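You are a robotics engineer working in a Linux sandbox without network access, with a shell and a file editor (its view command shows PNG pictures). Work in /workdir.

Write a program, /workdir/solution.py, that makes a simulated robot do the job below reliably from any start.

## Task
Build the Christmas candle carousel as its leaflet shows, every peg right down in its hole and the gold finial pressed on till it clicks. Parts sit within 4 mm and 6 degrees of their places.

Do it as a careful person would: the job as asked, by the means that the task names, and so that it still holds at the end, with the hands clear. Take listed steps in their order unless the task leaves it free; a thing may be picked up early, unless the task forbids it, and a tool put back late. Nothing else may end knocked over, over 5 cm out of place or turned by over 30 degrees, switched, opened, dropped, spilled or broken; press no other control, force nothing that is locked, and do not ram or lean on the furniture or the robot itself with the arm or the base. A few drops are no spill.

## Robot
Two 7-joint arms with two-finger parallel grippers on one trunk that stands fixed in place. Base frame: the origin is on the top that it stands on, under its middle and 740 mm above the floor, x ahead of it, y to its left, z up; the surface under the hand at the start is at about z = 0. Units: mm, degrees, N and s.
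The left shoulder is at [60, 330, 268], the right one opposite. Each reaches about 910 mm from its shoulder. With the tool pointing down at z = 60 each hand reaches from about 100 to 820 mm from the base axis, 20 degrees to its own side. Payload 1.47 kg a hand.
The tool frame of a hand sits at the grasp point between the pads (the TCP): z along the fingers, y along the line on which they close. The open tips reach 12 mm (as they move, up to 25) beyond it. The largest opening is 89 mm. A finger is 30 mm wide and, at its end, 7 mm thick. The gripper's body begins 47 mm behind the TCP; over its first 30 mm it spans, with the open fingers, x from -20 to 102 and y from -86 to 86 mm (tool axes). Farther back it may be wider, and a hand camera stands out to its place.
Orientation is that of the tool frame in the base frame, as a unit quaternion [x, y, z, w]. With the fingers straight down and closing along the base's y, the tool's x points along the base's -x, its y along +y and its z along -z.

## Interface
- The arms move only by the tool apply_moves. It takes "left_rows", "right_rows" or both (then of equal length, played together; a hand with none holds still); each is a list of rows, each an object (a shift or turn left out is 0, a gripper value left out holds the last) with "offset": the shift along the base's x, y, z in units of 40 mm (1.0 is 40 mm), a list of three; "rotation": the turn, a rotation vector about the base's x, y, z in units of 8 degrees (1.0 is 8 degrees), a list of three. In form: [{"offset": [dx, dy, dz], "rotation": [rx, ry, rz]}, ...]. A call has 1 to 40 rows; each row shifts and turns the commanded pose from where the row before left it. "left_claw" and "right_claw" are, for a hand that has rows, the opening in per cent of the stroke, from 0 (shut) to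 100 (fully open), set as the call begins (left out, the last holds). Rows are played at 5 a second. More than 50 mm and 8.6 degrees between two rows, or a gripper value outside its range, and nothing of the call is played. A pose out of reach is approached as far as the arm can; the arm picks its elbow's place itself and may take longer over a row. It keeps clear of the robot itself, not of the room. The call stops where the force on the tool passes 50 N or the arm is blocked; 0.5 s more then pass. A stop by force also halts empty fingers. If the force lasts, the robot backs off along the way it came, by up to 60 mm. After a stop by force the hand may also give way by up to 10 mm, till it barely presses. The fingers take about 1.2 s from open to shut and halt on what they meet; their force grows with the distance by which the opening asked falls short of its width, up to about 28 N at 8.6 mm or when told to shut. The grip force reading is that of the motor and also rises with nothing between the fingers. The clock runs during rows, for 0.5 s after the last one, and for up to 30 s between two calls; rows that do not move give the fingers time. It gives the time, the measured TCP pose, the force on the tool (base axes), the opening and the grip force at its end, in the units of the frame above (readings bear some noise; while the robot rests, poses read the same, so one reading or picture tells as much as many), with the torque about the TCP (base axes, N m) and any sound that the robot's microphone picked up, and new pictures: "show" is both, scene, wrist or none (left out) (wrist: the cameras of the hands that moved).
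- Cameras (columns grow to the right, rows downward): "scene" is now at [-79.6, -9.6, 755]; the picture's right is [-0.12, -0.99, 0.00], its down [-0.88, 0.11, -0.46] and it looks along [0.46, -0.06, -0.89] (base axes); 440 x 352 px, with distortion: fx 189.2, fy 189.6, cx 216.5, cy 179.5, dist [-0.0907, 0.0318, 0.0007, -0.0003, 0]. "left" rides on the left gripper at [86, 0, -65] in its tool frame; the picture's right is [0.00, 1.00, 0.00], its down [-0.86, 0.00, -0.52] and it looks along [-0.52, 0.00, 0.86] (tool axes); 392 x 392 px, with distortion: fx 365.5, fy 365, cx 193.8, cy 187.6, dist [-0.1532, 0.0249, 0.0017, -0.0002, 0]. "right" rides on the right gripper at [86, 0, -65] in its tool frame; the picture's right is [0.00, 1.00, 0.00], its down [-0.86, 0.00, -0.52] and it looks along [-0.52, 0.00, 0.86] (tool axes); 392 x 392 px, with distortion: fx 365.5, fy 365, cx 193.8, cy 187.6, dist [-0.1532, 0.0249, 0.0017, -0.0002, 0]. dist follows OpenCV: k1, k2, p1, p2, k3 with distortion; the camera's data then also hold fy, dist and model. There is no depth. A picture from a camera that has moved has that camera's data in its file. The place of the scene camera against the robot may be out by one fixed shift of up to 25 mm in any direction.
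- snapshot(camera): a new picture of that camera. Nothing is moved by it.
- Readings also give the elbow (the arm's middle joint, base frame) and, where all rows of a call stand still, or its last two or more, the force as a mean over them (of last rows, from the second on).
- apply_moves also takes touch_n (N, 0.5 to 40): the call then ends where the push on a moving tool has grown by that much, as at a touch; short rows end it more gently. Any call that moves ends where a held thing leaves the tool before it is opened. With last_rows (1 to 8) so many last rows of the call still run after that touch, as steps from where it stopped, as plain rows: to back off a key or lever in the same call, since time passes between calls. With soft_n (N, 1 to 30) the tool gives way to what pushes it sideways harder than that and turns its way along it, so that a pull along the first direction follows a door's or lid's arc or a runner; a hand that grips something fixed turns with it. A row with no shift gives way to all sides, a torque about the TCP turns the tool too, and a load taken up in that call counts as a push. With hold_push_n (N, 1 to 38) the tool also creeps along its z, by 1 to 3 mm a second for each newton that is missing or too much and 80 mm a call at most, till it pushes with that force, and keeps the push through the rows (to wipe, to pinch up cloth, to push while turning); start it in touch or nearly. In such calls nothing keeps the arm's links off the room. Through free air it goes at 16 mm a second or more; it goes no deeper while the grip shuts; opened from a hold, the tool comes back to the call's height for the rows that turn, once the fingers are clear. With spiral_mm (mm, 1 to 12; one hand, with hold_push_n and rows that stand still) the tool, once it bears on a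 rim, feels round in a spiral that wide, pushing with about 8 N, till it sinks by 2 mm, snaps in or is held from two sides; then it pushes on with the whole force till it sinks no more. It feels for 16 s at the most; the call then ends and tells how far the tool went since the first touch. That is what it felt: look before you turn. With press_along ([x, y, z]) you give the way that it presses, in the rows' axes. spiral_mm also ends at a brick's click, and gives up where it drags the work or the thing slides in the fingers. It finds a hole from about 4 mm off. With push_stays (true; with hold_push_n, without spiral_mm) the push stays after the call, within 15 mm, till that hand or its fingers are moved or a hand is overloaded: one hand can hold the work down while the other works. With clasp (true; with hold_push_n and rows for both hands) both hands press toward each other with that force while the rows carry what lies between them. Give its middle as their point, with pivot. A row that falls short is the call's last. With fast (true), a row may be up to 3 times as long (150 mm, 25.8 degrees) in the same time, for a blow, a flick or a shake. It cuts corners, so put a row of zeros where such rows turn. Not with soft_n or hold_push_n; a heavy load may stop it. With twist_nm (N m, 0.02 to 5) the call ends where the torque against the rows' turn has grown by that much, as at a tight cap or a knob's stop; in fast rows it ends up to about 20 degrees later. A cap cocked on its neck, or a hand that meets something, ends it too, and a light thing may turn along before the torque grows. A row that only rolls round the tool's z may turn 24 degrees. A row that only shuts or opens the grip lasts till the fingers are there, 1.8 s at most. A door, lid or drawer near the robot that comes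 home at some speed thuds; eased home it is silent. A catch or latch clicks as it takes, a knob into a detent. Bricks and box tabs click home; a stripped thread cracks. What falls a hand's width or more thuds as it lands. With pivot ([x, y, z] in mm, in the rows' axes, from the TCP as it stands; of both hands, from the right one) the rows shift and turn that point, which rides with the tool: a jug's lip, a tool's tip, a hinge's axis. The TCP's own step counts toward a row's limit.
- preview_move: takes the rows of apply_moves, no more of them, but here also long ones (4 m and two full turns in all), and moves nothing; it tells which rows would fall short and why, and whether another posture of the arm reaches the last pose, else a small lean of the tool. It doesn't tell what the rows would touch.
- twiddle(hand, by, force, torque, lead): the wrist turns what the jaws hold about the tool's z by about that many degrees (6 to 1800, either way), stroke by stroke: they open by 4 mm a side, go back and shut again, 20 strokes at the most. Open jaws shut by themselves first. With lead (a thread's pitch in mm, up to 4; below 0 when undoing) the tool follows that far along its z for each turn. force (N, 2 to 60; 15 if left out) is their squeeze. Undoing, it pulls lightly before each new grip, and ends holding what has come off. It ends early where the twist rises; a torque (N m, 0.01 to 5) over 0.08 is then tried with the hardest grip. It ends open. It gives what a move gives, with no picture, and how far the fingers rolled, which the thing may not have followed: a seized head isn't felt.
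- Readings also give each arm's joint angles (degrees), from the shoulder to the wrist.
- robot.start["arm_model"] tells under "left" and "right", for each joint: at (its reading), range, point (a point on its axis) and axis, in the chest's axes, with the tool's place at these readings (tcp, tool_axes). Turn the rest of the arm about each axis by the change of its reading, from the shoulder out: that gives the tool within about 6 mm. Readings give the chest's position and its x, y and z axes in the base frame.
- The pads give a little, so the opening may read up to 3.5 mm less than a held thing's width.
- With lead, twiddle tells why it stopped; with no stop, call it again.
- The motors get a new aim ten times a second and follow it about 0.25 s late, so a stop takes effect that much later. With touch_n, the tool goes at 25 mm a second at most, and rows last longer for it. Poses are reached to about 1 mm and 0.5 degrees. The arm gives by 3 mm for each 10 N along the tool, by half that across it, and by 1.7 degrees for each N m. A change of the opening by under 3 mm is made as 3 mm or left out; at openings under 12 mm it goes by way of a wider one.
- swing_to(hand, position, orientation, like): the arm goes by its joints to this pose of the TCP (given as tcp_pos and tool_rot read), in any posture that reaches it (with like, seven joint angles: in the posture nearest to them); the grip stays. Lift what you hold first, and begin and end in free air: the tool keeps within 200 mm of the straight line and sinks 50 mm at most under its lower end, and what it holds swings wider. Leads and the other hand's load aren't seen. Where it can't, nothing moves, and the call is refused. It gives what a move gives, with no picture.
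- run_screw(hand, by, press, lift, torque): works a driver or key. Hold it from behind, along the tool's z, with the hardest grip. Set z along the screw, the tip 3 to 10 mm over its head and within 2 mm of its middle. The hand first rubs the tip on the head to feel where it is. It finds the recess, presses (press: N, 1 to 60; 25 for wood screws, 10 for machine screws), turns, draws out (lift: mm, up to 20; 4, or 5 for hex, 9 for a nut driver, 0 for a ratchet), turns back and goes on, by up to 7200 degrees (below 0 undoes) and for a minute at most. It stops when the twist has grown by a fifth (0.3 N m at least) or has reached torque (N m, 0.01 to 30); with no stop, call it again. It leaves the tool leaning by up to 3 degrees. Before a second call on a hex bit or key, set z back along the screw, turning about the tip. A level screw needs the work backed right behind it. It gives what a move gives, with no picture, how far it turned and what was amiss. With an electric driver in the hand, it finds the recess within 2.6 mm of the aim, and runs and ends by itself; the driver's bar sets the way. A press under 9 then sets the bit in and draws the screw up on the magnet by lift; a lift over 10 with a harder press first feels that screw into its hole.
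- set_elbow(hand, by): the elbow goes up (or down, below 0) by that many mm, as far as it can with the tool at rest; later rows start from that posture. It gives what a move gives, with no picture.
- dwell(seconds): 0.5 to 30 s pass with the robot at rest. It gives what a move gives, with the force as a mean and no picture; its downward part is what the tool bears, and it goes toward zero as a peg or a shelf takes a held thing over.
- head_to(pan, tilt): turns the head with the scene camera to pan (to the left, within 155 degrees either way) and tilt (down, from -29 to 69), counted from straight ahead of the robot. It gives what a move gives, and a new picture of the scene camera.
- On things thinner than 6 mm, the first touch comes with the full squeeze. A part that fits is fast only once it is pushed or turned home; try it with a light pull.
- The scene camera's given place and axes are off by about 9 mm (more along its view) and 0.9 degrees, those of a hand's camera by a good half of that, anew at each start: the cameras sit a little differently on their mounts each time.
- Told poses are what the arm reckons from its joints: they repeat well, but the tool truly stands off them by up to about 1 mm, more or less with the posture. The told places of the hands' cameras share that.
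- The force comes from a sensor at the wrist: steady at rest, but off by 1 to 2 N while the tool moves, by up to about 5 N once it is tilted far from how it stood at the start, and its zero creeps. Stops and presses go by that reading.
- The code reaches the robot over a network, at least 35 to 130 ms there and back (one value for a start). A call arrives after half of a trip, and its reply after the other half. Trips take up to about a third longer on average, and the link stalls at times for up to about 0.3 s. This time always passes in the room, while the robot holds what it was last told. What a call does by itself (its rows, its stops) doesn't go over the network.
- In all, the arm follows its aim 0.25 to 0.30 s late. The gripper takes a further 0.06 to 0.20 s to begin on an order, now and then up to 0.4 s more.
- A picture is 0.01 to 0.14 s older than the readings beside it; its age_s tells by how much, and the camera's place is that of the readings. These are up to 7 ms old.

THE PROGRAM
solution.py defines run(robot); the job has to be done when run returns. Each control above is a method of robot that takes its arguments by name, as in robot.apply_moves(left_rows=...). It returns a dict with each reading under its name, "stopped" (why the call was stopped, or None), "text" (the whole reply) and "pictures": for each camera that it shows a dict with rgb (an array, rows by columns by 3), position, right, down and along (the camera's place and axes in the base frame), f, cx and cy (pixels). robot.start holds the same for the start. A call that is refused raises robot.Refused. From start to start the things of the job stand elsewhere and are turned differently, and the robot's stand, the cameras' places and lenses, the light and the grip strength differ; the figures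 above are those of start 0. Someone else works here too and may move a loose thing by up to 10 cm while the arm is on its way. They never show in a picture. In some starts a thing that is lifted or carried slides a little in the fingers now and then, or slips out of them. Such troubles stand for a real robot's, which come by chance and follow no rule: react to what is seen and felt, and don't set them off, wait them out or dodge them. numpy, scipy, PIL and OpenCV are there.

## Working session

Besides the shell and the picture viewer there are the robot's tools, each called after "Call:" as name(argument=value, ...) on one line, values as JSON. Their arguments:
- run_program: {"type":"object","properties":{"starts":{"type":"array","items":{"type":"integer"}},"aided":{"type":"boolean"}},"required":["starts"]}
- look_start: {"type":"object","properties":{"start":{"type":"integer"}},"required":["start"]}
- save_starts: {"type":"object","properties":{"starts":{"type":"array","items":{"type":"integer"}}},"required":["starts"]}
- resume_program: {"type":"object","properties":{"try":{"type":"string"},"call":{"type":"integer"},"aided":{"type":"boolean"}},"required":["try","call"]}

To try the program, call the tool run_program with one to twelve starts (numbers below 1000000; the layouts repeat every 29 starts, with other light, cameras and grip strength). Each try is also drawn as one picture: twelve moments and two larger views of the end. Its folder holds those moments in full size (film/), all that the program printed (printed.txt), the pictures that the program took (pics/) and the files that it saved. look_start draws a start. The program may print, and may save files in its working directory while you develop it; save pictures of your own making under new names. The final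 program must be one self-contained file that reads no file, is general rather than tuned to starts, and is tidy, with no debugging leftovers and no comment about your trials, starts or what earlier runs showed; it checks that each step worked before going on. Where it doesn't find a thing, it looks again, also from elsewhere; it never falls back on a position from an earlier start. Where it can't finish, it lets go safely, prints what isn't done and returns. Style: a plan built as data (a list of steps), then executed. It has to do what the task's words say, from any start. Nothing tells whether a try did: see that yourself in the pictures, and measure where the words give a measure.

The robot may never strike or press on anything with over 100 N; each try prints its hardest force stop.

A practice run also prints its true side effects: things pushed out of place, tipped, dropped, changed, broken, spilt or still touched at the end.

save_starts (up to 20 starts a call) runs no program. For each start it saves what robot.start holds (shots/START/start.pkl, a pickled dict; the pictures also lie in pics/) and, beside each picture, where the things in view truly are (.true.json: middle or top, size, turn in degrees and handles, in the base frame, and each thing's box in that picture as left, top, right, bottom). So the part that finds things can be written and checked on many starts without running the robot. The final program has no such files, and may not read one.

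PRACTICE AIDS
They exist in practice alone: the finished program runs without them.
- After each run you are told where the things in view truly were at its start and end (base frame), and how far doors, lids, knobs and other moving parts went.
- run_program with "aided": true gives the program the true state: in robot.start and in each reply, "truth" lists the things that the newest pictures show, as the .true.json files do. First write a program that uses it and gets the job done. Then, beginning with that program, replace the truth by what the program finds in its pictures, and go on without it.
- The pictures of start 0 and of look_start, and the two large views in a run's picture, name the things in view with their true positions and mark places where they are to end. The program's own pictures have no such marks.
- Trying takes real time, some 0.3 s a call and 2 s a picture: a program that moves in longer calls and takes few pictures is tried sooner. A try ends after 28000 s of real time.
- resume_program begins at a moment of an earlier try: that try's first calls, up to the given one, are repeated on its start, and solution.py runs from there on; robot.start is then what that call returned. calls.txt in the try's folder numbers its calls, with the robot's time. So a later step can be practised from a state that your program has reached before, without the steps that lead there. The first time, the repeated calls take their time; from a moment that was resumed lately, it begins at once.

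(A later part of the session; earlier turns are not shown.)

Call:
run_program(starts=[6,9,10,11,12,13,14,15,16,17,18,19])

```text
start 6: the program ran to its end; ended at 440 s after 400 calls; force stops 0; side effects: none; picture: runs/017_start6/film.png
truly, at the start (base frame, mm): carousel base middle [316.0, -138.0, 21.0], turned -87.0 degrees; round turntable middle [275.0, 50.0, 17.0], turned -86.0 degrees; toadstool middle [154.0, -39.0, 25.0], turned 107.0 degrees; fir tree middle [157.0, -282.0, 32.0], turned -25.0 degrees; fir tree middle [560.0, -257.0, 32.0], turned -114.0 degrees; turned pillar middle [247.0, -288.0, 79.0], turned -90.0 degrees; turned pillar middle [317.0, -288.0, 79.0], turned -90.0 degrees; turned pillar middle [387.0, -289.0, 79.0], turned -90.0 degrees; candle middle [377.0, -341.0, 46.0], turned -90.0 degrees; candle middle [427.0, -341.0, 46.0], turned -90.0 degrees; candle middle [477.0, -341.0, 46.0], turned -90.0 degrees; three-cornered crown middle [356.0, -526.0, 13.0], turned 58.0 degrees; long spindle middle [457.0, -289.0, 95.0], turned -90.0 degrees; fan hub middle [267.0, 222.0, 12.0], turned 55.0 degrees; fan vane middle [384.0, 372.0, 13.0], turned -66.0 degrees; fan vane middle [417.0, 251.0, 28.0], turned 0.0 degrees
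truly, at the end (base frame, mm): carousel base middle [316.0, -138.0, 21.0], turned -87.0 degrees; round turntable middle [316.0, -138.0, 47.0], turned -85.0 degrees; toadstool middle [154.0, -39.0, 25.0], turned 107.0 degrees; fir tree middle [157.0, -282.0, 32.0], turned -25.0 degrees; fir tree middle [560.0, -257.0, 32.0], turned -114.0 degrees; turned pillar middle [247.0, -288.0, 79.0], turned -90.0 degrees; turned pillar middle [317.0, -288.0, 79.0], turned -90.0 degrees; turned pillar middle [387.0, -289.0, 79.0], turned -90.0 degrees; candle middle [377.0, -341.0, 46.0], turned -90.0 degrees; candle middle [427.0, -341.0, 46.0], turned -90.0 degrees; candle middle [477.0, -341.0, 46.0], turned -90.0 degrees; three-cornered crown middle [356.0, -526.0, 13.0], turned 58.0 degrees; long spindle middle [457.0, -289.0, 95.0], turned -90.0 degrees; fan hub middle [267.0, 222.0, 12.0], turned 55.0 degrees; fan vane middle [384.0, 372.0, 13.0], turned -66.0 degrees; fan vane middle [417.0, 251.0, 28.0], turned 0.0 degrees
the left arm found no free way
the right arm found no free way
the left arm found no free way
the right arm found no free way
the left arm found no free way
the left arm found no free way
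the right arm found no free way
the left arm found no free way
the right arm found no free way
the left arm found no free way
the right arm found no free way
the right arm found no free way
the left arm found no free way
the left arm found no free way
the left arm found no free way
the right arm found no free way
not done: setting 2 x fir tree on the turntable, setting 1 x toadstool on the turntable, lining up the turntable, clearing the ground round the base, clearing the ground round the base, setting 3 x pillar on the base, setting 3 x candle on the base, setting 1 x crown on the base, setting 1 x spindle on the crown, setting 1 x hub on the spindle, setting 1 x finial on the hub, pressing the finial home, setting 6 x vane on the hub, lining up the hub, the last check

start 9: the program ran to its end; ended at 1526 s after 1572 calls; force stops 0; side effects: none; picture: runs/017_start9/film.png
truly, at the start (base frame, mm): carousel base middle [361.0, 158.0, 21.0], turned -91.0 degrees; round turntable middle [247.0, 346.0, 17.0], turned 73.0 degrees; toadstool middle [529.0, -113.0, 25.0], turned -67.0 degrees; fir tree middle [190.0, 160.0, 32.0], turned 90.0 degrees; fir tree middle [553.0, 8.0, 32.0], turned 84.0 degrees; turned pillar middle [212.0, -20.0, 79.0], turned -88.0 degrees; turned pillar middle [282.0, -18.0, 79.0], turned -88.0 degrees; turned pillar middle [352.0, -16.0, 79.0], turned -88.0 degrees; candle middle [344.0, -68.0, 46.0], turned -88.0 degrees; candle middle [394.0, -67.0, 46.0], turned -88.0 degrees; candle middle [444.0, -65.0, 46.0], turned -88.0 degrees; three-cornered crown middle [235.0, -232.0, 13.0], turned -100.0 degrees; long spindle middle [422.0, -14.0, 95.0], turned -88.0 degrees; fan hub middle [285.0, 582.0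, 12.0], turned 157.0 degrees; fan vane middle [403.0, 694.0, 8.0], turned 13.0 degrees; fan vane middle [426.0, 574.0, 28.0], turned -178.0 degrees
truly, at the end (base frame, mm): carousel base middle [361.0, 158.0, 21.0], turned -91.0 degrees; round turntable middle [362.0, 158.0, 47.0], turned 27.0 degrees; toadstool middle [382.0, 189.0, 57.0], turned -69.0 degrees; fir tree middle [325.0, 160.0, 64.0], turned 87.0 degrees; fir tree middle [378.0, 125.0, 64.0], turned 85.0 degrees; turned pillar middle [439.0, 157.0, 84.0], turned -92.0 degrees; turned pillar middle [321.0, 91.0, 84.0], turned -92.0 degrees; turned pillar middle [323.0, 227.0, 84.0], turned -91.0 degrees; candle middle [404.0, 83.0, 51.0], turned -91.0 degrees; candle middle [276.0, 159.0, 51.0], turned 180.0 degrees; three-cornered crown middle [381.0, 158.0, 154.0], turned -91.0 degrees; long spindle middle [361.0, 159.0, 135.0], turned -91.0 degrees; fan hub middle [361.0, 159.0, 202.0], turned 149.0 degrees; fan vane middle [302.0, 194.0, 214.0], turned 149.0 degrees; fan vane middle [301.0, 126.0, 214.0], turned -151.0 degrees; fan vane middle [419.0, 125.0, 215.0], turned -31.0 degrees
the right arm found no free way
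the left arm found no free way
the vane has shifted
the vane has shifted
the vane has shifted
the vane has shifted
the vane has shifted
the vane has shifted
the carousel is built

start 10: the program ran to its end; ended at 713 s after 858 calls; force stops 0; side effects: none; picture: runs/017_start10/film.png
truly, at the start (base frame, mm): carousel base middle [318.0, 57.0, 21.0], turned -91.0 degrees; round turntable middle [277.0, 281.0, 17.0], turned -98.0 degrees; toadstool middle [159.0, -212.0, 25.0], turned 34.0 degrees; fir tree middle [480.0, 26.0, 32.0], turned 92.0 degrees; fir tree middle [151.0, -16.0, 32.0], turned -155.0 degrees; turned pillar middle [284.0, -102.0, 79.0], turned -89.0 degrees; turned pillar middle [354.0, -101.0, 79.0], turned -89.0 degrees; turned pillar middle [424.0, -100.0, 79.0], turned -89.0 degrees; candle middle [415.0, -152.0, 46.0], turned -89.0 degrees; candle middle [465.0, -152.0, 46.0], turned -89.0 degrees; candle middle [515.0, -151.0, 46.0], turned -89.0 degrees; three-cornered crown middle [428.0, -345.0, 13.0], turned 139.0 degrees; long spindle middle [494.0, -99.0, 95.0], turned -89.0 degrees; fan hub middle [67.0, 209.0, 12.0], turned -60.0 degrees; fan vane middle [236.0, 386.0, 8.0], turned -11.0 degrees; fan vane middle [253.0, 543.0, 8.0], turned -143.0 degrees
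truly, at the end (base frame, mm): carousel base middle [318.0, 57.0, 21.0], turned -91.0 degrees; round turntable middle [318.0, 57.0, 47.0], turned -92.0 degrees; toadstool middle [152.0, -273.0, 13.0], turned -39.0 degrees; fir tree middle [282.0, 58.0, 64.0], turned 74.0 degrees; fir tree middle [336.0, 24.0, 64.0], turned -156.0 degrees; turned pillar middle [284.0, -102.0, 79.0], turned -89.0 degrees; turned pillar middle [354.0, -101.0, 79.0], turned -89.0 degrees; turned pillar middle [424.0, -100.0, 79.0], turned -89.0 degrees; candle middle [415.0, -152.0, 46.0], turned -89.0 degrees; candle middle [465.0, -152.0, 46.0], turned -89.0 degrees; candle middle [515.0, -151.0, 46.0], turned -89.0 degrees; three-cornered crown middle [428.0, -345.0, 13.0], turned 139.0 degrees; long spindle middle [494.0, -99.0, 95.0], turned -89.0 degrees; fan hub middle [67.0, 209.0, 12.0], turned -60.0 degrees; fan vane middle [236.0, 386.0, 8.0], turned -11.0 degrees; fan vane middle [253.0, 543.0, 8.0], turned -143.0 degrees
the fingers didn't shut on the toadstool
the toadstool wasn't where it had been
no hand can take the toadstool anywhere
no hand can take the toadstool anywhere
no hand can take the toadstool anywhere
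no hand can take the toadstool anywhere
no hand can take the toadstool anywhere
no hand can take the toadstool anywhere
no hand can take the toadstool anywhere
no hand can take the toadstool anywhere
no hand can take the toadstool anywhere
no hand can take the toadstool anywhere
no hand can take the toadstool anywhere
no hand can take the toadstool anywhere
no hand can take the toadstool anywhere
no hand can take the toadstool anywhere
not done: setting 1 x toadstool on the turntable, lining up the turntable, clearing the ground round the base, clearing the ground round the base, setting 3 x pillar on the base, setting 3 x candle on the base, setting 1 x crown on the base, setting 1 x spindle on the crown, setting 1 x hub on the spindle, setting 1 x finial on the hub, pressing the finial home, setting 6 x vane on the hub, lining up the hub, the last check

start 11: the program ran to its end; ended at 1509 s after 1477 calls; force stops 0; side effects: none; picture: runs/017_start11/film.png
truly, at the start (base frame, mm): carousel base middle [349.0, 159.0, 21.0], turned -88.0 degrees; round turntable middle [54.0, 601.0, 17.0], turned -74.0 degrees; toadstool middle [222.0, -153.0, 25.0], turned -53.0 degrees; fir tree middle [151.0, 204.0, 32.0], turned 175.0 degrees; fir tree middle [569.0, -71.0, 32.0], turned 70.0 degrees; turned pillar middle [209.0, -11.0, 79.0], turned -93.0 degrees; turned pillar middle [279.0, -15.0, 79.0], turned -93.0 degrees; turned pillar middle [349.0, -18.0, 79.0], turned -93.0 degrees; candle middle [337.0, -70.0, 46.0], turned -93.0 degrees; candle middle [387.0, -72.0, 46.0], turned -93.0 degrees; candle middle [437.0, -75.0, 46.0], turned -93.0 degrees; three-cornered crown middle [389.0, -250.0, 13.0], turned 50.0 degrees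; long spindle middle [419.0, -22.0, 95.0], turned -93.0 degrees; fan vane middle [521.0, 675.0, 8.0], turned -39.0 degrees; fan vane middle [427.0, 528.0, 28.0], turned 2.0 degrees; fan vane middle [428.0, 474.0, 28.0], turned 2.0 degrees
truly, at the end (base frame, mm): carousel base middle [349.0, 159.0, 21.0], turned -88.0 degrees; round turntable middle [349.0, 159.0, 47.0], turned -87.0 degrees; toadstool middle [366.0, 192.0, 57.0], turned -46.0 degrees; fir tree middle [369.0, 128.0, 64.0], turned -168.0 degrees; fir tree middle [312.0, 157.0, 64.0], turned 70.0 degrees; turned pillar middle [427.0, 162.0, 84.0], turned -88.0 degrees; turned pillar middle [307.0, 225.0, 84.0], turned -86.0 degrees; turned pillar middle [313.0, 90.0, 84.0], turned -88.0 degrees; candle middle [394.0, 87.0, 51.0], turned -87.0 degrees; candle middle [263.0, 156.0, 51.0], turned -72.0 degrees; three-cornered crown middle [338.0, 174.0, 154.0], turned 32.0 degrees; long spindle middle [348.0, 158.0, 135.0], turned -87.0 degrees; fan hub middle [347.0, 158.0, 202.0], turned 93.0 degrees; fan vane middle [344.0, 226.0, 215.0], turned 93.0 degrees; fan vane middle [404.0, 195.0, 215.0], turned 33.0 degrees; fan vane middle [350.0, 90.0, 214.0], turned -87.0 degrees
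the right arm found no free way
the vane slipped out of the left hand
the carousel is built

start 12: the program ran to its end; ended at 1327 s after 1312 calls; force stops 0; side effects: none; picture: runs/017_start12/film.png
truly, at the start (base frame, mm): carousel base middle [330.0, -125.0, 21.0], turned -90.0 degrees; round turntable middle [124.0, 7.0, 17.0], turned 13.0 degrees; toadstool middle [186.0, -180.0, 25.0], turned 109.0 degrees; fir tree middle [499.0, -425.0, 32.0], turned -67.0 degrees; fir tree middle [480.0, -63.0, 32.0], turned 78.0 degrees; turned pillar middle [256.0, -267.0, 79.0], turned -95.0 degrees; turned pillar middle [326.0, -273.0, 79.0], turned -95.0 degrees; turned pillar middle [396.0, -278.0, 79.0], turned -95.0 degrees; candle middle [382.0, -329.0, 46.0], turned -95.0 degrees; candle middle [431.0, -333.0, 46.0], turned -95.0 degrees; candle middle [481.0, -338.0, 46.0], turned -95.0 degrees; three-cornered crown middle [177.0, -518.0, 13.0], turned -6.0 degrees; long spindle middle [466.0, -284.0, 95.0], turned -95.0 degrees; fan hub middle [230.0, 280.0, 12.0], turned -62.0 degrees; fan vane middle [248.0, 60.0, 8.0], turned -122.0 degrees; fan vane middle [444.0, 245.0, 28.0], turned 0.0 degrees
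truly, at the end (base frame, mm): carousel base middle [330.0, -125.0, 21.0], turned -90.0 degrees; round turntable middle [330.0, -125.0, 47.0], turned 28.0 degrees; toadstool middle [293.0, -124.0, 57.0], turned 107.0 degrees; turned pillar middle [291.0, -57.0, 84.0], turned -105.0 degrees; turned pillar middle [291.0, -193.0, 84.0], turned -91.0 degrees; turned pillar middle [408.0, -125.0, 84.0], turned -91.0 degrees; candle middle [373.0, -50.0, 51.0], turned -60.0 degrees; candle middle [373.0, -199.0, 51.0], turned -60.0 degrees; candle middle [244.0, -125.0, 51.0], turned -31.0 degrees; three-cornered crown middle [321.0, -108.0, 154.0], turned 30.0 degrees; fan hub middle [331.0, -124.0, 202.0], turned -90.0 degrees; fan vane middle [331.0, -192.0, 215.0], turned -90.0 degrees; fan vane middle [390.0, -91.0, 213.0], turned 30.0 degrees; fan vane middle [272.0, -90.0, 215.0], turned 150.0 degrees; fan vane middle [332.0, -56.0, 214.0], turned 90.0 degrees; fan vane middle [272.0, -158.0, 215.0], turned -150.0 degrees
the carousel is built

start 13: the program ran to its end; ended at 1596 s after 1572 calls; force stops 0; side effects: none; picture: runs/017_start13/film.png
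truly, at the start (base frame, mm): carousel base middle [330.0, -125.0, 21.0], turned -90.0 degrees; round turntable middle [272.0, 56.0, 17.0], turned 0.0 degrees; toadstool middle [180.0, -402.0, 25.0], turned -162.0 degrees; fir tree middle [236.0, -428.0, 32.0], turned -1.0 degrees; fir tree middle [471.0, -215.0, 32.0], turned -95.0 degrees; turned pillar middle [298.0, -314.0, 79.0], turned -82.0 degrees; turned pillar middle [368.0, -304.0, 79.0], turned -82.0 degrees; turned pillar middle [437.0, -293.0, 79.0], turned -82.0 degrees; candle middle [435.0, -346.0, 46.0], turned -82.0 degrees; candle middle [484.0, -339.0, 46.0], turned -82.0 degrees; candle middle [533.0, -332.0, 46.0], turned -82.0 degrees; three-cornered crown middle [350.0, -555.0, 13.0], turned -173.0 degrees; long spindle middle [506.0, -283.0, 95.0], turned -82.0 degrees; fan hub middle [285.0, 194.0, 12.0], turned 14.0 degrees; fan vane middle [157.0, 3.0, 8.0], turned 53.0 degrees; fan vane middle [503.0, 394.0, 8.0], turned -40.0 degrees
truly, at the end (base frame, mm): carousel base middle [330.0, -125.0, 21.0], turned -90.0 degrees; round turntable middle [330.0, -125.0, 47.0], turned 29.0 degrees; toadstool middle [293.0, -124.0, 57.0], turned -148.0 degrees; turned pillar middle [291.0, -57.0, 84.0], turned -75.0 degrees; turned pillar middle [291.0, -192.0, 84.0], turned -75.0 degrees; turned pillar middle [408.0, -125.0, 84.0], turned -74.0 degrees; candle middle [373.0, -50.0, 51.0], turned -60.0 degrees; candle middle [244.0, -125.0, 51.0], turned 14.0 degrees; three-cornered crown middle [321.0, -141.0, 154.0], turned 150.0 degrees; fan hub middle [331.0, -123.0, 202.0], turned 30.0 degrees; fan vane middle [272.0, -88.0, 214.0], turned 150.0 degrees; fan vane middle [331.0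, -191.0, 215.0], turned -90.0 degrees; fan vane middle [332.0, -54.0, 213.0], turned 90.0 degrees; fan vane middle [390.0, -89.0, 214.0], turned 30.0 degrees; fan vane middle [390.0, -157.0, 214.0], turned -30.0 degrees; fan vane middle [272.0, -156.0, 215.0], turned -150.0 degrees
the right arm found no free way
the right arm found no free way
the carousel is built

start 14: the program ran to its end; ended at 631 s after 549 calls; force stops 0; side effects: none; picture: runs/017_start14/film.png
truly, at the start (base frame, mm): carousel base middle [320.0, -114.0, 21.0], turned -90.0 degrees; round turntable middle [219.0, 99.0, 17.0], turned -87.0 degrees; toadstool middle [213.0, -395.0, 25.0], turned -111.0 degrees; fir tree middle [179.0, -338.0, 32.0], turned 134.0 degrees; fir tree middle [533.0, -341.0, 32.0], turned 56.0 degrees; turned pillar middle [250.0, -284.0, 79.0], turned -90.0 degrees; turned pillar middle [320.0, -284.0, 79.0], turned -90.0 degrees; turned pillar middle [390.0, -284.0, 79.0], turned -90.0 degrees; candle middle [380.0, -336.0, 46.0], turned -90.0 degrees; candle middle [430.0, -336.0, 46.0], turned -90.0 degrees; candle middle [480.0, -336.0, 46.0], turned -90.0 degrees; three-cornered crown middle [397.0, -493.0, 13.0], turned 80.0 degrees; long spindle middle [460.0, -284.0, 95.0], turned -90.0 degrees; fan hub middle [160.0, 222.0, 12.0], turned -95.0 degrees; fan vane middle [503.0, 345.0, 12.0], turned -110.0 degrees; fan vane middle [227.0, 334.0, 8.0], turned -92.0 degrees
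truly, at the end (base frame, mm): carousel base middle [320.0, -113.0, 21.0], turned -90.0 degrees; round turntable middle [320.0, -114.0, 47.0], turned -89.0 degrees; toadstool middle [213.0, -395.0, 25.0], turned -111.0 degrees; fir tree middle [179.0, -338.0, 32.0], turned 134.0 degrees; fir tree middle [338.0, -81.0, 64.0], turned 85.0 degrees; turned pillar middle [250.0, -284.0, 79.0], turned -90.0 degrees; turned pillar middle [320.0, -284.0, 79.0], turned -90.0 degrees; turned pillar middle [390.0, -284.0, 79.0], turned -90.0 degrees; candle middle [380.0, -336.0, 46.0], turned -90.0 degrees; candle middle [430.0, -336.0, 46.0], turned -90.0 degrees; candle middle [480.0, -336.0, 46.0], turned -90.0 degrees; three-cornered crown middle [397.0, -493.0, 13.0], turned 80.0 degrees; long spindle middle [460.0, -284.0, 95.0], turned -90.0 degrees; fan hub middle [160.0, 222.0, 12.0], turned -95.0 degrees; fan vane middle [503.0, 345.0, 12.0], turned -110.0 degrees; fan vane middle [227.0, 334.0, 8.0], turned -92.0 degrees
no hand can take the fir tree anywhere
no hand can take the fir tree anywhere
no hand can take the fir tree anywhere
no hand can take the fir tree anywhere
no hand can take the fir tree anywhere
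no hand can take the fir tree anywhere
no hand can take the fir tree anywhere
no hand can take the fir tree anywhere
no hand can take the fir tree anywhere
no hand can take the fir tree anywhere
no hand can take the fir tree anywhere
no hand can take the fir tree anywhere
no hand can take the fir tree anywhere
no hand can take the fir tree anywhere
no hand can take the fir tree anywhere
no hand can take the fir tree anywhere
not done: setting 2 x fir tree on the turntable, setting 1 x toadstool on the turntable, lining up the turntable, clearing the ground round the base, clearing the ground round the base, setting 3 x pillar on the base, setting 3 x candle on the base, setting 1 x crown on the base, setting 1 x spindle on the crown, setting 1 x hub on the spindle, setting 1 x finial on the hub, pressing the finial home, setting 6 x vane on the hub, lining up the hub, the last check

start 15: the program ran to its end; ended at 372 s after 297 calls; force stops 0; side effects: none; picture: runs/017_start15/film.png
truly, at the start (base frame, mm): carousel base middle [351.0, -178.0, 21.0], turned -92.0 degrees; round turntable middle [275.0, 49.0, 17.0], turned -91.0 degrees; toadstool middle [157.0, -200.0, 25.0], turned 105.0 degrees; fir tree middle [150.0, -297.0, 32.0], turned 147.0 degrees; fir tree middle [267.0, -456.0, 12.0], turned 109.0 degrees; turned pillar middle [257.0, -358.0, 79.0], turned -88.0 degrees; turned pillar middle [327.0, -356.0, 79.0], turned -88.0 degrees; turned pillar middle [397.0, -353.0, 79.0], turned -88.0 degrees; candle middle [438.0, -404.0, 46.0], turned -88.0 degrees; candle middle [488.0, -402.0, 46.0], turned -88.0 degrees; three-cornered crown middle [278.0, -583.0, 13.0], turned 12.0 degrees; long spindle middle [467.0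, -351.0, 95.0], turned -88.0 degrees; fan hub middle [155.0, -29.0, 12.0], turned 92.0 degrees; fan vane middle [408.0, 241.0, 28.0], turned 1.0 degrees; fan vane middle [195.0, 224.0, 8.0], turned 163.0 degrees; fan vane middle [280.0, 346.0, 8.0], turned 179.0 degrees
truly, at the end (base frame, mm): carousel base middle [351.0, -178.0, 21.0], turned -92.0 degrees; round turntable middle [352.0, -178.0, 47.0], turned -91.0 degrees; toadstool middle [157.0, -200.0, 25.0], turned 105.0 degrees; fir tree middle [150.0, -297.0, 32.0], turned 147.0 degrees; fir tree middle [267.0, -456.0, 12.0], turned 109.0 degrees; turned pillar middle [257.0, -358.0, 79.0], turned -88.0 degrees; turned pillar middle [327.0, -356.0, 79.0], turned -88.0 degrees; turned pillar middle [397.0, -353.0, 79.0], turned -88.0 degrees; candle middle [438.0, -404.0, 46.0], turned -88.0 degrees; candle middle [488.0, -402.0, 46.0], turned -88.0 degrees; three-cornered crown middle [278.0, -583.0, 13.0], turned 12.0 degrees; long spindle middle [467.0, -351.0, 95.0], turned -88.0 degrees; fan hub middle [155.0, -29.0, 12.0], turned 92.0 degrees; fan vane middle [408.0, 241.0, 28.0], turned 1.0 degrees; fan vane middle [195.0, 224.0, 8.0], turned 163.0 degrees; fan vane middle [280.0, 346.0, 8.0], turned 179.0 degrees
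the left arm found no free way
the left arm found no free way
the left arm found no free way
the left arm found no free way
the left arm found no free way
the left arm found no free way
the left arm found no free way
the left arm found no free way
the left arm found no free way
the left arm found no free way
the left arm found no free way
the left arm found no free way
the left arm found no free way
the left arm found no free way
the left arm found no free way
the left arm found no free way
not done: setting 2 x fir tree on the turntable, setting 1 x toadstool on the turntable, lining up the turntable, clearing the ground round the base, clearing the ground round the base, setting 3 x pillar on the base, setting 3 x candle on the base, setting 1 x crown on the base, setting 1 x spindle on the crown, setting 1 x hub on the spindle, setting 1 x finial on the hub, pressing the finial home, setting 6 x vane on the hub, lining up the hub, the last check

start 16: the program ran to its end; ended at 2319 s after 2158 calls; force stops 0; side effects: none; picture: runs/017_start16/film.png
truly, at the start (base frame, mm): carousel base middle [335.0, -132.0, 21.0], turned -85.0 degrees; round turntable middle [138.0, 95.0, 17.0], turned 24.0 degrees; fir tree middle [177.0, -241.0, 32.0], turned 145.0 degrees; turned pillar middle [250.0, -284.0, 79.0], turned -90.0 degrees; turned pillar middle [320.0, -284.0, 79.0], turned -90.0 degrees; turned pillar middle [390.0, -284.0, 79.0], turned -90.0 degrees; candle middle [380.0, -336.0, 46.0], turned -90.0 degrees; candle middle [430.0, -336.0, 46.0], turned -90.0 degrees; candle middle [480.0, -336.0, 46.0], turned -90.0 degrees; three-cornered crown middle [421.0, -479.0, 13.0], turned 7.0 degrees; long spindle middle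 [460.0, -284.0, 95.0], turned -90.0 degrees; fan hub middle [269.0, 133.0, 12.0], turned 130.0 degrees; fan vane middle [446.0, 412.0, 7.0], turned 35.0 degrees; fan vane middle [206.0, 328.0, 8.0], turned 131.0 degrees; fan vane middle [308.0, 243.0, 8.0], turned -106.0 degrees; fan vane middle [418.0, 195.0, 29.0], turned 144.0 degrees
truly, at the end (base frame, mm): carousel base middle [335.0, -132.0, 21.0], turned -85.0 degrees; round turntable middle [335.0, -132.0, 47.0], turned 35.0 degrees; toadstool middle [298.0, -135.0, 57.0], turned 65.0 degrees; fir tree middle [350.0, -98.0, 64.0], turned -178.0 degrees; fir tree middle [356.0, -162.0, 64.0], turned -34.0 degrees; turned pillar middle [290.0, -68.0, 84.0], turned -85.0 degrees; turned pillar middle [302.0, -202.0, 84.0], turned -86.0 degrees; turned pillar middle [413.0, -125.0, 84.0], turned -86.0 degrees; candle middle [371.0, -54.0, 51.0], turned -55.0 degrees; candle middle [384.0, -203.0, 51.0], turned -26.0 degrees; candle middle [249.0, -139.0, 51.0], turned -26.0 degrees; three-cornered crown middle [324.0, -116.0, 154.0], turned 35.0 degrees; long spindle middle [335.0, -132.0, 135.0], turned -86.0 degrees; fan hub middle [335.0, -131.0, 202.0], turned 152.0 degrees; fan vane middle [396.0, -163.0, 213.0], turned -28.0 degrees; fan vane middle [276.0, -98.0, 215.0], turned 152.0 degrees
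the vane slipped out of the right hand
the fingers didn't shut on the vane
the fingers didn't shut on the vane
the fingers didn't shut on the vane
the crown slipped out of the right hand
the fingers didn't get round the vane
the fingers didn't get round the vane
the fingers didn't get round the vane
the fingers didn't shut on the vane
the fingers didn't shut on the vane
the fingers didn't shut on the vane
the fingers didn't shut on the vane
the fingers didn't shut on the vane
the fingers didn't shut on the vane
the fingers didn't shut on the vane
the fingers didn't shut on the vane
the fingers didn't shut on the vane
the fingers didn't shut on the vane
the fingers didn't shut on the vane
the fingers didn't shut on the vane
not done: setting 6 x vane on the hub, lining up the hub, the last check

start 17: the program ran to its end; ended at 1465 s after 1439 calls; force stops 0; side effects: none; picture: runs/017_start17/film.png
truly, at the start (base frame, mm): carousel base middle [321.0, -129.0, 21.0], turned -87.0 degrees; round turntable middle [145.0, 57.0, 17.0], turned -180.0 degrees; toadstool middle [214.0, -399.0, 25.0], turned 119.0 degrees; fir tree middle [476.0, -150.0, 32.0], turned -122.0 degrees; fir tree middle [158.0, -146.0, 32.0], turned 161.0 degrees; turned pillar middle [260.0, -282.0, 79.0], turned -88.0 degrees; turned pillar middle [330.0, -280.0, 79.0], turned -88.0 degrees; turned pillar middle [400.0, -278.0, 79.0], turned -88.0 degrees; candle middle [391.0, -330.0, 46.0], turned -88.0 degrees; candle middle [441.0, -329.0, 46.0], turned -88.0 degrees; candle middle [491.0, -327.0, 46.0], turned -88.0 degrees; three-cornered crown middle [480.0, -489.0, 13.0], turned -174.0 degrees; long spindle middle [470.0, -276.0, 95.0], turned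 -88.0 degrees; fan hub middle [276.0, 226.0, 12.0], turned -58.0 degrees; fan vane middle [399.0, 378.0, 8.0], turned 11.0 degrees; fan vane middle [430.0, 240.0, 28.0], turned 4.0 degrees
truly, at the end (base frame, mm): carousel base middle [321.0, -129.0, 21.0], turned -87.0 degrees; round turntable middle [321.0, -129.0, 47.0], turned 153.0 degrees; toadstool middle [284.0, -131.0, 57.0], turned 131.0 degrees; turned pillar middle [278.0, -63.0, 84.0], turned -87.0 degrees; turned pillar middle [285.0, -198.0, 84.0], turned -88.0 degrees; candle middle [235.0, -134.0, 51.0], turned -87.0 degrees; candle middle [359.0, -52.0, 51.0], turned -86.0 degrees; candle middle [368.0, -200.0, 51.0], turned -57.0 degrees; three-cornered crown middle [312.0, -146.0, 154.0], turned 153.0 degrees; fan hub middle [323.0, -128.0, 202.0], turned -87.0 degrees; fan vane middle [383.0, -159.0, 214.0], turned -27.0 degrees; fan vane middle [380.0, -91.0, 213.0], turned 33.0 degrees; fan vane middle [266.0, -165.0, 215.0], turned -147.0 degrees; fan vane middle [319.0, -60.0, 214.0], turned 93.0 degrees; fan vane middle [262.0, -97.0, 215.0], turned 153.0 degrees; fan vane middle [326.0, -196.0, 215.0], turned -87.0 degrees
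the fingers didn't shut on the crown
the crown wasn't where it had been
the carousel is built

start 18: the program ran to its end; ended at 1129 s after 1080 calls; force stops 0; side effects: none; picture: runs/017_start18/film.png
truly, at the start (base frame, mm): carousel base middle [312.0, 31.0, 21.0], turned -81.0 degrees; round turntable middle [83.0, 179.0, 17.0], turned -164.0 degrees; toadstool middle [541.0, -106.0, 25.0], turned 122.0 degrees; fir tree middle [293.0, -271.0, 32.0], turned -118.0 degrees; fir tree middle [166.0, -122.0, 32.0], turned 143.0 degrees; turned pillar middle [270.0, -132.0, 79.0], turned -90.0 degrees; turned pillar middle [340.0, -132.0, 79.0], turned -90.0 degrees; turned pillar middle [410.0, -132.0, 79.0], turned -90.0 degrees; candle middle [400.0, -184.0, 46.0], turned -90.0 degrees; candle middle [450.0, -185.0, 46.0], turned -90.0 degrees; candle middle [500.0, -185.0, 46.0], turned -90.0 degrees; three-cornered crown middle [251.0, -421.0, 13.0], turned 96.0 degrees; long spindle middle [480.0, -133.0, 95.0], turned -90.0 degrees; fan vane middle [383.0, 517.0, 13.0], turned -37.0 degrees; fan vane middle [300.0, 225.0, 8.0], turned -120.0 degrees; fan vane middle [426.0, 355.0, 28.0], turned 6.0 degrees
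truly, at the end (base frame, mm): carousel base middle [312.0, 31.0, 21.0], turned -81.0 degrees; round turntable middle [221.0, 261.0, 17.0], turned -90.0 degrees; toadstool middle [541.0, -106.0, 25.0], turned 122.0 degrees; fir tree middle [293.0, -271.0, 32.0], turned -118.0 degrees; fir tree middle [166.0, -122.0, 32.0], turned 143.0 degrees; turned pillar middle [270.0, -132.0, 79.0], turned -90.0 degrees; turned pillar middle [340.0, -132.0, 79.0], turned -90.0 degrees; turned pillar middle [410.0, -132.0, 79.0], turned -90.0 degrees; candle middle [400.0, -184.0, 46.0], turned -90.0 degrees; candle middle [450.0, -185.0, 46.0], turned -90.0 degrees; candle middle [500.0, -185.0, 46.0], turned -90.0 degrees; three-cornered crown middle [251.0, -421.0, 13.0], turned 96.0 degrees; long spindle middle [480.0, -133.0, 95.0], turned -90.0 degrees; fan hub middle [190.0, 410.0, 12.0], turned -79.0 degrees; fan vane middle [383.0, 517.0, 13.0], turned -37.0 degrees; fan vane middle [300.0, 225.0, 8.0], turned -120.0 degrees
the turntable wasn't where it had been
the right arm fell short by 81 mm and 0 degrees
the carousel isn't as it was
the carousel isn't as it was
the carousel isn't as it was
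the carousel isn't as it was
the carousel isn't as it was
the carousel isn't as it was
the carousel isn't as it was
the carousel isn't as it was
no turntable is to be seen
not done: setting 1 x turntable on the base, setting 2 x fir tree on the turntable, setting 1 x toadstool on the turntable, lining up the turntable, clearing the ground round the base, clearing the ground round the base, setting 3 x pillar on the base, setting 3 x candle on the base, setting 1 x crown on the base, setting 1 x spindle on the crown, setting 1 x hub on the spindle, setting 1 x finial on the hub, pressing the finial home, setting 6 x vane on the hub, lining up the hub, the last check

start 19: the program ran to its end; ended at 1500 s after 1410 calls; force stops 0; side effects: none; picture: runs/017_start19/film.png
truly, at the start (base frame, mm): carousel base middle [361.0, -175.0, 21.0], turned -85.0 degrees; round turntable middle [138.0, -11.0, 17.0], turned 162.0 degrees; fir tree middle [165.0, -121.0, 32.0], turned -71.0 degrees; turned pillar middle [347.0, -368.0, 79.0], turned -90.0 degrees; turned pillar middle [417.0, -368.0, 79.0], turned -90.0 degrees; candle middle [407.0, -420.0, 46.0], turned -90.0 degrees; candle middle [457.0, -419.0, 46.0], turned -90.0 degrees; candle middle [507.0, -419.0, 46.0], turned -90.0 degrees; three-cornered crown middle [362.0, -592.0, 13.0], turned -62.0 degrees; long spindle middle [487.0, -367.0, 95.0], turned -90.0 degrees; fan hub middle [103.0, 206.0, 12.0], turned -138.0 degrees; fan vane middle [398.0, 252.0, 28.0], turned -2.0 degrees; fan vane middle [396.0, 198.0, 28.0], turned -2.0 degrees; fan vane middle [394.0, 144.0, 28.0], turned -2.0 degrees; fan vane middle [275.0, 328.0, 8.0], turned 151.0 degrees; fan vane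 middle [390.0, 36.0, 28.0], turned -2.0 degrees
truly, at the end (base frame, mm): carousel base middle [361.0, -175.0, 21.0], turned -85.0 degrees; round turntable middle [361.0, -175.0, 47.0], turned 154.0 degrees; toadstool middle [324.0, -177.0, 57.0], turned 37.0 degrees; turned pillar middle [329.0, -246.0, 84.0], turned -83.0 degrees; turned pillar middle [316.0, -111.0, 84.0], turned -84.0 degrees; candle middle [397.0, -97.0, 51.0], turned -85.0 degrees; candle middle [275.0, -183.0, 51.0], turned -55.0 degrees; three-cornered crown middle [380.0, -173.0, 154.0], turned -84.0 degrees; fan hub middle [361.0, -174.0, 202.0], turned -145.0 degrees; fan vane middle [417.0, -134.0, 214.0], turned 35.0 degrees; fan vane middle [355.0, -106.0, 214.0], turned 95.0 degrees; fan vane middle [299.0, -145.0, 214.0], turned 155.0 degrees; fan vane middle [305.0, -212.0, 215.0], turned -145.0 degrees; fan vane middle [423.0, -202.0, 214.0], turned -25.0 degrees; fan vane middle [367.0, -241.0, 215.0], turned -85.0 degrees; finial middle [361.0, -173.0, 236.0], turned 168.0 degrees
the fingers didn't shut on the crown
the crown wasn't where it had been
the carousel is built
```

```bash
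cd /workdir
for s in 6 9 11 13 15; do echo == $s; grep -E "PREVIEW" runs/017_start$s/log.txt | cut -c1-220 | head -5; done; tail -n1 runs/017_start*/log.txt | grep end
```

```text
== 6
[23 49s] PREVIEW left hand would fall short: row 1 (row 1: the arm would meet the robot's body; short by 13.0 mm and 0.0 degrees; another posture of the arm reaches th first_survey/calibrate/overview/park/way_to_rest/swu
[43 114s] PREVIEW right hand would fall short: row 1 (row 1: the arm would meet the robot's body; short by 8.0 mm and 0.0 degrees; another posture of the arm reaches th take/shut_on/go/way/swung_way/ways_out/reaches
[76 178s] PREVIEW left hand would fall short: row 1, 2 (row 1: the arm would meet the robot's body; short by 19.0 mm and 0.0 degrees; no clear posture reaches the last  take/shut_on/go/reaches
[81 193s] PREVIEW right hand would fall short: row 1, 2 (row 1: the arm would meet the robot's body; short by 19.0 mm and 0.0 degrees; no clear posture reaches the last take/shut_on/go/reaches
[85 208s] PREVIEW left hand would fall short: row 1, 2 (row 1: the arm would meet the robot's body; short by 20.0 mm and 0.0 degrees; no clear posture reaches the last  take/shut_on/go/reaches
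== 9
[23 50s] PREVIEW left hand would fall short: row 1 (row 1: the arm would meet the robot's body; short by 12.0 mm and 0.0 degrees; another posture of the arm reaches th first_survey/calibrate/overview/park/way_to_rest/swu
== 11
== 13
[23 43s] PREVIEW left hand would fall short: row 1 (row 1: the arm would meet the robot's body; short by 13.0 mm and 0.0 degrees; another posture of the arm reaches th first_survey/calibrate/overview/park/way_to_rest/swu
[43 108s] PREVIEW right hand would fall short: row 1 (row 1: the arm would meet the robot's body; short by 7.0 mm and 0.0 degrees; another posture of the arm reaches th take/shut_on/go/way/swung_way/ways_out/reaches
== 15
[71 161s] PREVIEW left hand would fall short: row 1, 2 (row 1: the arm would meet the robot's body; short by 23.0 mm and 0.0 degrees; no clear posture reaches the last  take/shut_on/go/reaches
[72 167s] PREVIEW left hand would fall short: row 1, 2 (row 1: the arm would meet the robot's body; short by 36.0 mm and 0.0 degrees; no clear posture reaches the last  take/shut_on/go/reaches
[73 174s] PREVIEW left hand would fall short: row 1, 2 (row 1: the arm would meet the robot's body; short by 52.0 mm and 0.0 degrees; no clear posture reaches the last  take/shut_on/go/reaches
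[76 188s] PREVIEW left hand would fall short: row 1, 2 (row 1: the arm would meet the robot's body; short by 4.0 mm and 0.0 degrees; no clear posture reaches the last p take/shut_on/go/reaches
[80 202s] PREVIEW left hand would fall short: row 1, 2 (row 1: the arm would meet the robot's body; short by 7.0 mm and 0.0 degrees; no clear posture reaches the last p take/shut_on/go/reaches
[313 713s] end real 1210 cpu 189
[767 1509s] end real 2115 cpu 253
[725 1327s] end real 1928 cpu 233
[818 1596s] end real 2200 cpu 281
[251 631s] end real 1209 cpu 224
[126 372s] end real 894 cpu 168
[1140 2319s] end real 2817 cpu 383
[777 1466s] end real 2080 cpu 253
[424 1129s] end real 1829 cpu 364
[763 1500s] end real 2053 cpu 246
[148 440s] end real 1029 cpu 205
[799 1526s] end real 2088 cpu 254
```

```bash
cd /workdir && cat src/65_space.py src/50_chain.py
```

```text
# ---------------------------------------------------------------- free room and ways through it

class Space:
    """The room that one arm has among the things, with the other arm in any of some postures."""

    def __init__(self, arm, things, other_postures, floor):
        self.arm, self.chain, self.floor, other = arm, arm.chain, floor, arm.other
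        self.things = things + [Thing(gripper(round(other.opening)), tool) for tool in other.chain.tool_at(other_postures)]
        self.points = np.vstack([thing.cloud for thing in self.things])
        self.tree = cKDTree(self.points)
        self.other_balls = other.balls(other_postures).reshape(-1, 3)
        self.other_radius = np.tile(RADIUS, len(other_postures))

    def gap(self, points, enough=40.0):
        """How near the points come to the things."""
        return min(enough, self.tree.query(points, distance_upper_bound=enough)[0].min())

    def box_gaps(self, tool, boxes, enough=25.0):
        """How near each box of the tool comes to the things and the mat."""
        local = moved(inv(tool), self.points)
        local = local[((local > boxes[:, 0].min(0) - enough) & (local < boxes[:, 1].max(0) + enough)).all(1)]
        corners = moved(tool, box_corners(boxes))
        depths = corners[:, 2].copy()
        for thing in self.things:
            if norm(corners - thing.centre, axis=1).min() < thing.shape.radius:
                inside = thing.shape.solids[0].depth_of(moved(inv(thing.pose), corners))
                depths = np.where(inside < 3, np.minimum(inside, depths), depths)
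        return np.minimum(box_distance(boxes, local).min(1, initial=enough), depths.reshape(-1, 8).min(1))

    def arm_gaps(self, postures, berth=15):
        """For each posture, the room that the links have to spare, giving the other arm a berth."""
        balls, tools = self.arm.balls(postures), inv(self.chain.tool_at(postures))
        outer, wrist, trunk = LINK >= 2, LINK >= 5, LINK <= 1
        things = np.minimum(self.tree.query(balls[:, outer], distance_upper_bound=140)[0], balls[:, outer, 2] - 30)
        other = norm(balls[:, :, None] - self.other_balls, axis=-1) - RADIUS[:, None] - self.other_radius
        own = norm(balls[:, wrist, None] - balls[:, None, trunk], axis=-1) - RADIUS[wrist, None] - RADIUS[trunk]
        around = np.concatenate([balls[:, LINK <= 2], np.tile(self.other_balls, (len(balls), 1, 1))], axis=1)
        local = np.einsum("nij,nkj->nki", tools[:, :3, :3], around) + tools[:, None, :3, 3]
        hand = box_distance(gripper_boxes(0, 60), local.reshape(-1, 3)).min(0).reshape(around.shape[:2])
        return np.min([(things - RADIUS[outer]).min(1) - 15, other.min((1, 2)) - berth, own.min((1, 2)) - 28,
                       (hand - np.r_[RADIUS[LINK <= 2] + 17, self.other_radius + berth]).min(1) - 15], axis=0)

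    def followed(self, posture, stops):
        """The postures in which the arm goes straight from stop to stop, or None where it can't."""
        stops = [self.chain.tool_at(posture), *stops]
        path = self.chain.follow(posture, [step for leg in zip(stops, stops[1:]) for step in line(*leg, 25.0)])
        if path is not None and self.chain.slack(path).min() > min(4, self.chain.slack(posture) - 1):
            if self.arm_gaps(path).min() > min(0, self.arm_gaps(posture[None])[0] - 1):
                return path
        return None

    def strain(self, postures):
        """How awkward the postures are: a low elbow, joints near their ends, a straight or flipped wrist."""
        elbows = self.arm.balls(postures)[:, LINK == 3, 2].mean(1)
        ends = np.maximum(0, 30 - self.chain.slack(postures)) / 15
        return np.maximum(0, 540 - elbows) / 100 + ends + np.maximum(0, 35 - postures[:, 5]) / 25 + (postures[:, 2] / 90) ** 2

    def postures(self, stops, count=1):
        """Easy postures at the first stop from which the arm can go on through the others.

        For a single stop, as for a look, the wrist isn't flipped.
        """
        found = self.chain.postures(stops[0])
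        flipped = (found[:, 5] < 10) | (np.abs(found[:, 4]) > 110)
        found = found[(self.chain.slack(found) > 7) & (~flipped | (len(stops) > 1))]
        if len(found):
            gaps = self.arm_gaps(found)
            cost = self.strain(found) + np.abs(found - self.arm.joints).max(1) / 250 - np.minimum(gaps, 30) / 30
            found = found[gaps > 0][np.argsort(cost[gaps > 0])]
        good = []
        for _ in range(count + 3):
            if len(found) and len(good) < count:
                if len(stops) == 1 or self.followed(found[0], stops[1:]) is not None:
                    good.append(found[0])
                found = found[np.abs(found - found[0]).max(1) > 25]
        return good

    def carries(self, path, margin, floor=0.0):
        """Whether the hand and its load keep the margin from all things, and above the floor, along the postures."""
        cloud = gripper(round(self.arm.opening)).cloud
        if self.arm.held:
            load = self.arm.held.shape.cloud
            cloud = np.vstack([cloud, moved(self.arm.grip, load[::1 + len(load) // 400])])
        points = np.array([moved(tool, cloud) for tool in self.chain.tool_at(path)])
        lowest = points[..., 2].min(1)
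        return lowest.min() > min(floor, lowest[0] - 5, lowest[-1] - 5) and self.gap(points, margin) >= margin

    def exits(self, posture):
        """Postures in free air that a straight move reaches from this one, the lowest first."""
        tool, found = self.chain.tool_at(posture), []
        away = unit((tool[:3, 3] - self.arm.shoulder) * (1, 1, 0))
        for distance in (0, 40, 90, 150, 220, 300, 380):
            for direction in (UP, UP + 0.6 * away, UP - 0.6 * away, -tool[:3, 2], away) if distance else (UP,):
                path = self.followed(posture, [shift(*distance * unit(direction)) @ tool])
                if path is not None and self.carries(path[-1:], 28) and self.carries(path, 3):
                    found.append((distance, path[-1]))
                    break
        return found

    def swings(self, start, end):
        """Whether the arm can go from one posture to another by its joints, no nearer to anything than is safe."""
        path = np.linspace(start, end, int(np.abs(end - start).max() / 2.5) + 2)
        gaps = self.arm_gaps(path, 40)
        return gaps.min() > min(-5, gaps[0] - 1) and self.carries(path, 22, self.floor)

    def straight_way(self, stops):
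        """A way to the first stop that leaves the arm fit for the others, as a list of one pose; or None."""
        distance, angle = apart(self.arm.tool, stops[0])
        path = self.followed(self.arm.joints, stops[:1]) if angle < 100 else None
        if path is not None and (len(stops) == 1 or self.followed(path[-1], stops[1:]) is not None):
            easy = self.chain.slack(path[-1]) > 15 and path[-1, 5] > 15 and abs(path[-1, 2]) < 90
            margin = min(20.0, 2 + distance / 8 + angle / 3)
            if (easy or distance < 80) and self.carries(path, margin, self.floor) and self.arm.reaches(stops[0]):
                return [stops[0]]
        return None

    def ways_out(self):
        """The exits from where the arm is now, each with its length and the way there."""
        found = [(rise, posture, self.chain.tool_at(posture)) for rise, posture in self.exits(self.arm.joints)]
        return [(rise, posture, [tool] if rise else []) for rise, posture, tool in found if not rise or self.arm.reaches(tool)]

    def swung_way(self, target, postures):
        """A way to the pose in one of the postures, as a list of poses to glide to and postures to swing to; or None."""
        starts = self.ways_out() if postures else []
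        for posture in postures:
            pairs = sorted(product(starts, self.exits(posture)), key=lambda pair: pair[0][0] + pair[1][0])
            for (_, start, way), (_, end) in pairs:
                if self.swings(start, end):
                    return way + [end, target]
        return None

    def way(self, stops):
        return self.straight_way(stops) or self.swung_way(stops[0], self.postures(stops, 3))

    def way_to_rest(self):
        return self.swung_way(self.chain.tool_at(REST), [REST])

    def detour_to_rest(self):
        """A way to the rest posture by another one that is picked at random; or None."""
        chance = np.random.default_rng(0)
        for _, (_, start, way) in product(range(60), self.ways_out()):
            between = start + chance.random(7) * (REST - start) + chance.normal(size=7) * 20
            if self.chain.slack(between) > 10 and self.swings(start, between) and self.swings(between, REST):
                return way + [between, REST]
        return None

    def way_aside(self):
        """The short straight way that gives the arm the most room; or None."""
        ways = []
        for direction in np.array(list(product((-1, 0, 1), (-1, 0, 1), (0, 1))), float):
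            tool = shift(*50 * unit(direction)) @ self.arm.tool
            path = self.followed(self.arm.joints, [tool]) if direction.any() else None
            if path is not None and self.carries(path, 3) and self.arm.reaches(tool):
                hand = self.gap(moved(tool, gripper(round(self.arm.opening)).cloud))
                ways.append((hand + min(10, self.arm_gaps(path[-1:], 40)[0]) + min(20, self.chain.slack(path[-1])), [tool]))
        return max(ways, key=lambda way: way[0], default=(0, None))[1]


def camera_pose(point, distance, heading, pitch):
    """A camera that looks at the point along a heading, pitched so far from straight down."""
    return shift(*point) @ turn("z", heading) @ turn("y", -pitch) @ DOWN @ turn("z", 90) @ shift(z=-distance)


# ---------------------------------------------------------------- arm kinematics

LEAST_ELBOW_BEND = 34.0


class Chain:
    """The seven joints of an arm: a ball shoulder, an elbow and a wrist with an offset last axis."""

    def __init__(self, model, chest):
        self.home = np.array(model["at"], float)
        self.low, self.high = np.array(model["range"], float).T
        self.low[3] = max(self.low[3], LEAST_ELBOW_BEND)
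        self.axes = unit(np.array(model["axis"], float))
        self.points = np.array(model["point"], float) + chest
        axes = Rotation.from_matrix(np.array(model["tool_axes"]).T).as_matrix()
        self.tool = pose(np.array(model["tcp"]) + chest, axes)
        self.cross = np.cross(np.eye(3), self.axes[:, None])
        self.cross_twice = self.cross @ self.cross

    def _joint(self, index, radians):
        sine, cosine = np.sin(radians)[..., None, None], np.cos(radians)[..., None, None]
        change = sine * self.cross[index] + (1 - cosine) * self.cross_twice[index]
        result = np.tile(np.eye(4), np.shape(radians) + (1, 1))
        result[..., :3, :3] += change
        result[..., :3, 3] = -(change @ self.points[index][..., None])[..., 0]
        return result

    def links(self, joints):
        """How each link has moved from the home posture."""
        result = self._joint(slice(None), np.radians(joints - self.home))
        for k in range(1, 7):
            result[..., k, :, :] = result[..., k - 1, :, :] @ result[..., k, :, :]
        return result

    def tool_at(self, joints):
        return self.links(joints)[..., 6, :, :] @ self.tool

    def slack(self, joints):
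        """Degrees left to the nearest joint limit."""
        return np.minimum(joints - self.low, self.high - joints).min(-1)

    def follow(self, joints, poses):
        """The postures in which the arm passes these poses with the least joint motion, or None."""
        path = []
        for target in poses:
            before = joints
            for _ in range(8):
                links = self.links(joints)
                tool = links[6] @ self.tool
                change = target[:3, :3] @ tool[:3, :3].T
                twist = (change - change.T)[[2, 0, 1], [1, 2, 0]] / 2
                error = np.r_[(target[:3, 3] - tool[:3, 3]) / 300, twist]
                if norm(error) < 0.004:
                    break
                axes = np.einsum("kij,kj->ki", links[:, :3, :3], self.axes)
                points = np.einsum("kij,kj->ki", links[:, :3, :3], self.points) + links[:, :3, 3]
                jacobian = np.c_[np.cross(axes, tool[:3, 3] - points) / 300, axes].T
                gram = jacobian @ jacobian.T + 1e-4 * np.eye(6)
                joints = joints + np.degrees(jacobian.T @ np.linalg.solve(gram, error))
            else:
                return None
            if np.abs(joints - before).max() > 40:
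                return None
            path.append(joints)

    def postures(self, target):
        """Postures that reach the pose, spread over the elbow's freedom."""
        shoulder, elbow, wrist = self.points[[0, 3, 4]]
        last = np.radians(np.arange(self.low[6], self.high[6], 2.0) - self.home[6])
        rest = target @ inv(self.tool) @ self._joint(6, -last)
        reach = norm(rest[:, :3, :3] @ wrist + rest[:, :3, 3] - shoulder, axis=1)
        fore, upper = wrist - elbow, shoulder - elbow
        cosine = (fore @ fore + upper @ upper - reach ** 2) / (2 * norm(fore) * norm(upper))
        folded = self._angle(3, fore, upper)
        with np.errstate(invalid="ignore"):
            bend = folded - np.sign(folded) * np.arccos(cosine)
            undone = self._joint(3, -bend)
            seen = np.einsum("nji,nj->ni", rest[:, :3, :3], shoulder - rest[:, :3, 3]) - wrist
            found = []
            for fifth, sixth in self._two_angles(4, seen, undone[:, :3, :3] @ shoulder + undone[:, :3, 3] - wrist):
                ball = (rest @ self._joint(5, -sixth) @ self._joint(4, -fifth) @ undone)[:, :3, :3]
                for first, second in self._two_angles(0, self.axes[2], ball @ self.axes[2]):
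                    roll = (self._joint(1, -second) @ self._joint(0, -first))[:, :3, :3] @ ball
                    third = self._angle(2, self.axes[1], roll @ self.axes[1])
                    found.append(np.c_[first, second, third, bend, fifth, sixth, last])
        found = wrap(np.degrees(np.vstack(found)) + self.home)
        found = found[np.isfinite(found).all(1)]
        return found[self.slack(found) > 0]

    def _angle(self, index, start, end):
        """The turn about a joint's axis that takes start towards end."""
        axis = self.axes[index]
        return np.arctan2(np.cross(start, end) @ axis, (start * end).sum(-1) - (start @ axis) * (end @ axis))

    def _two_angles(self, index, start, end):
        """Both pairs of turns about two joints at right angles that take start to end."""
        outer, inner = self.axes[index], self.axes[index + 1]
        start, end = np.broadcast_arrays(unit(start), unit(end))
        a, b = (end @ outer)[:, None], (start @ inner)[:, None]
        for sign in (1, -1):
            middle = a * outer + b * inner + sign * np.sqrt(1 - a * a - b * b) * np.cross(outer, inner)
            yield self._angle(index, middle, end), self._angle(index + 1, start, middle)
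```

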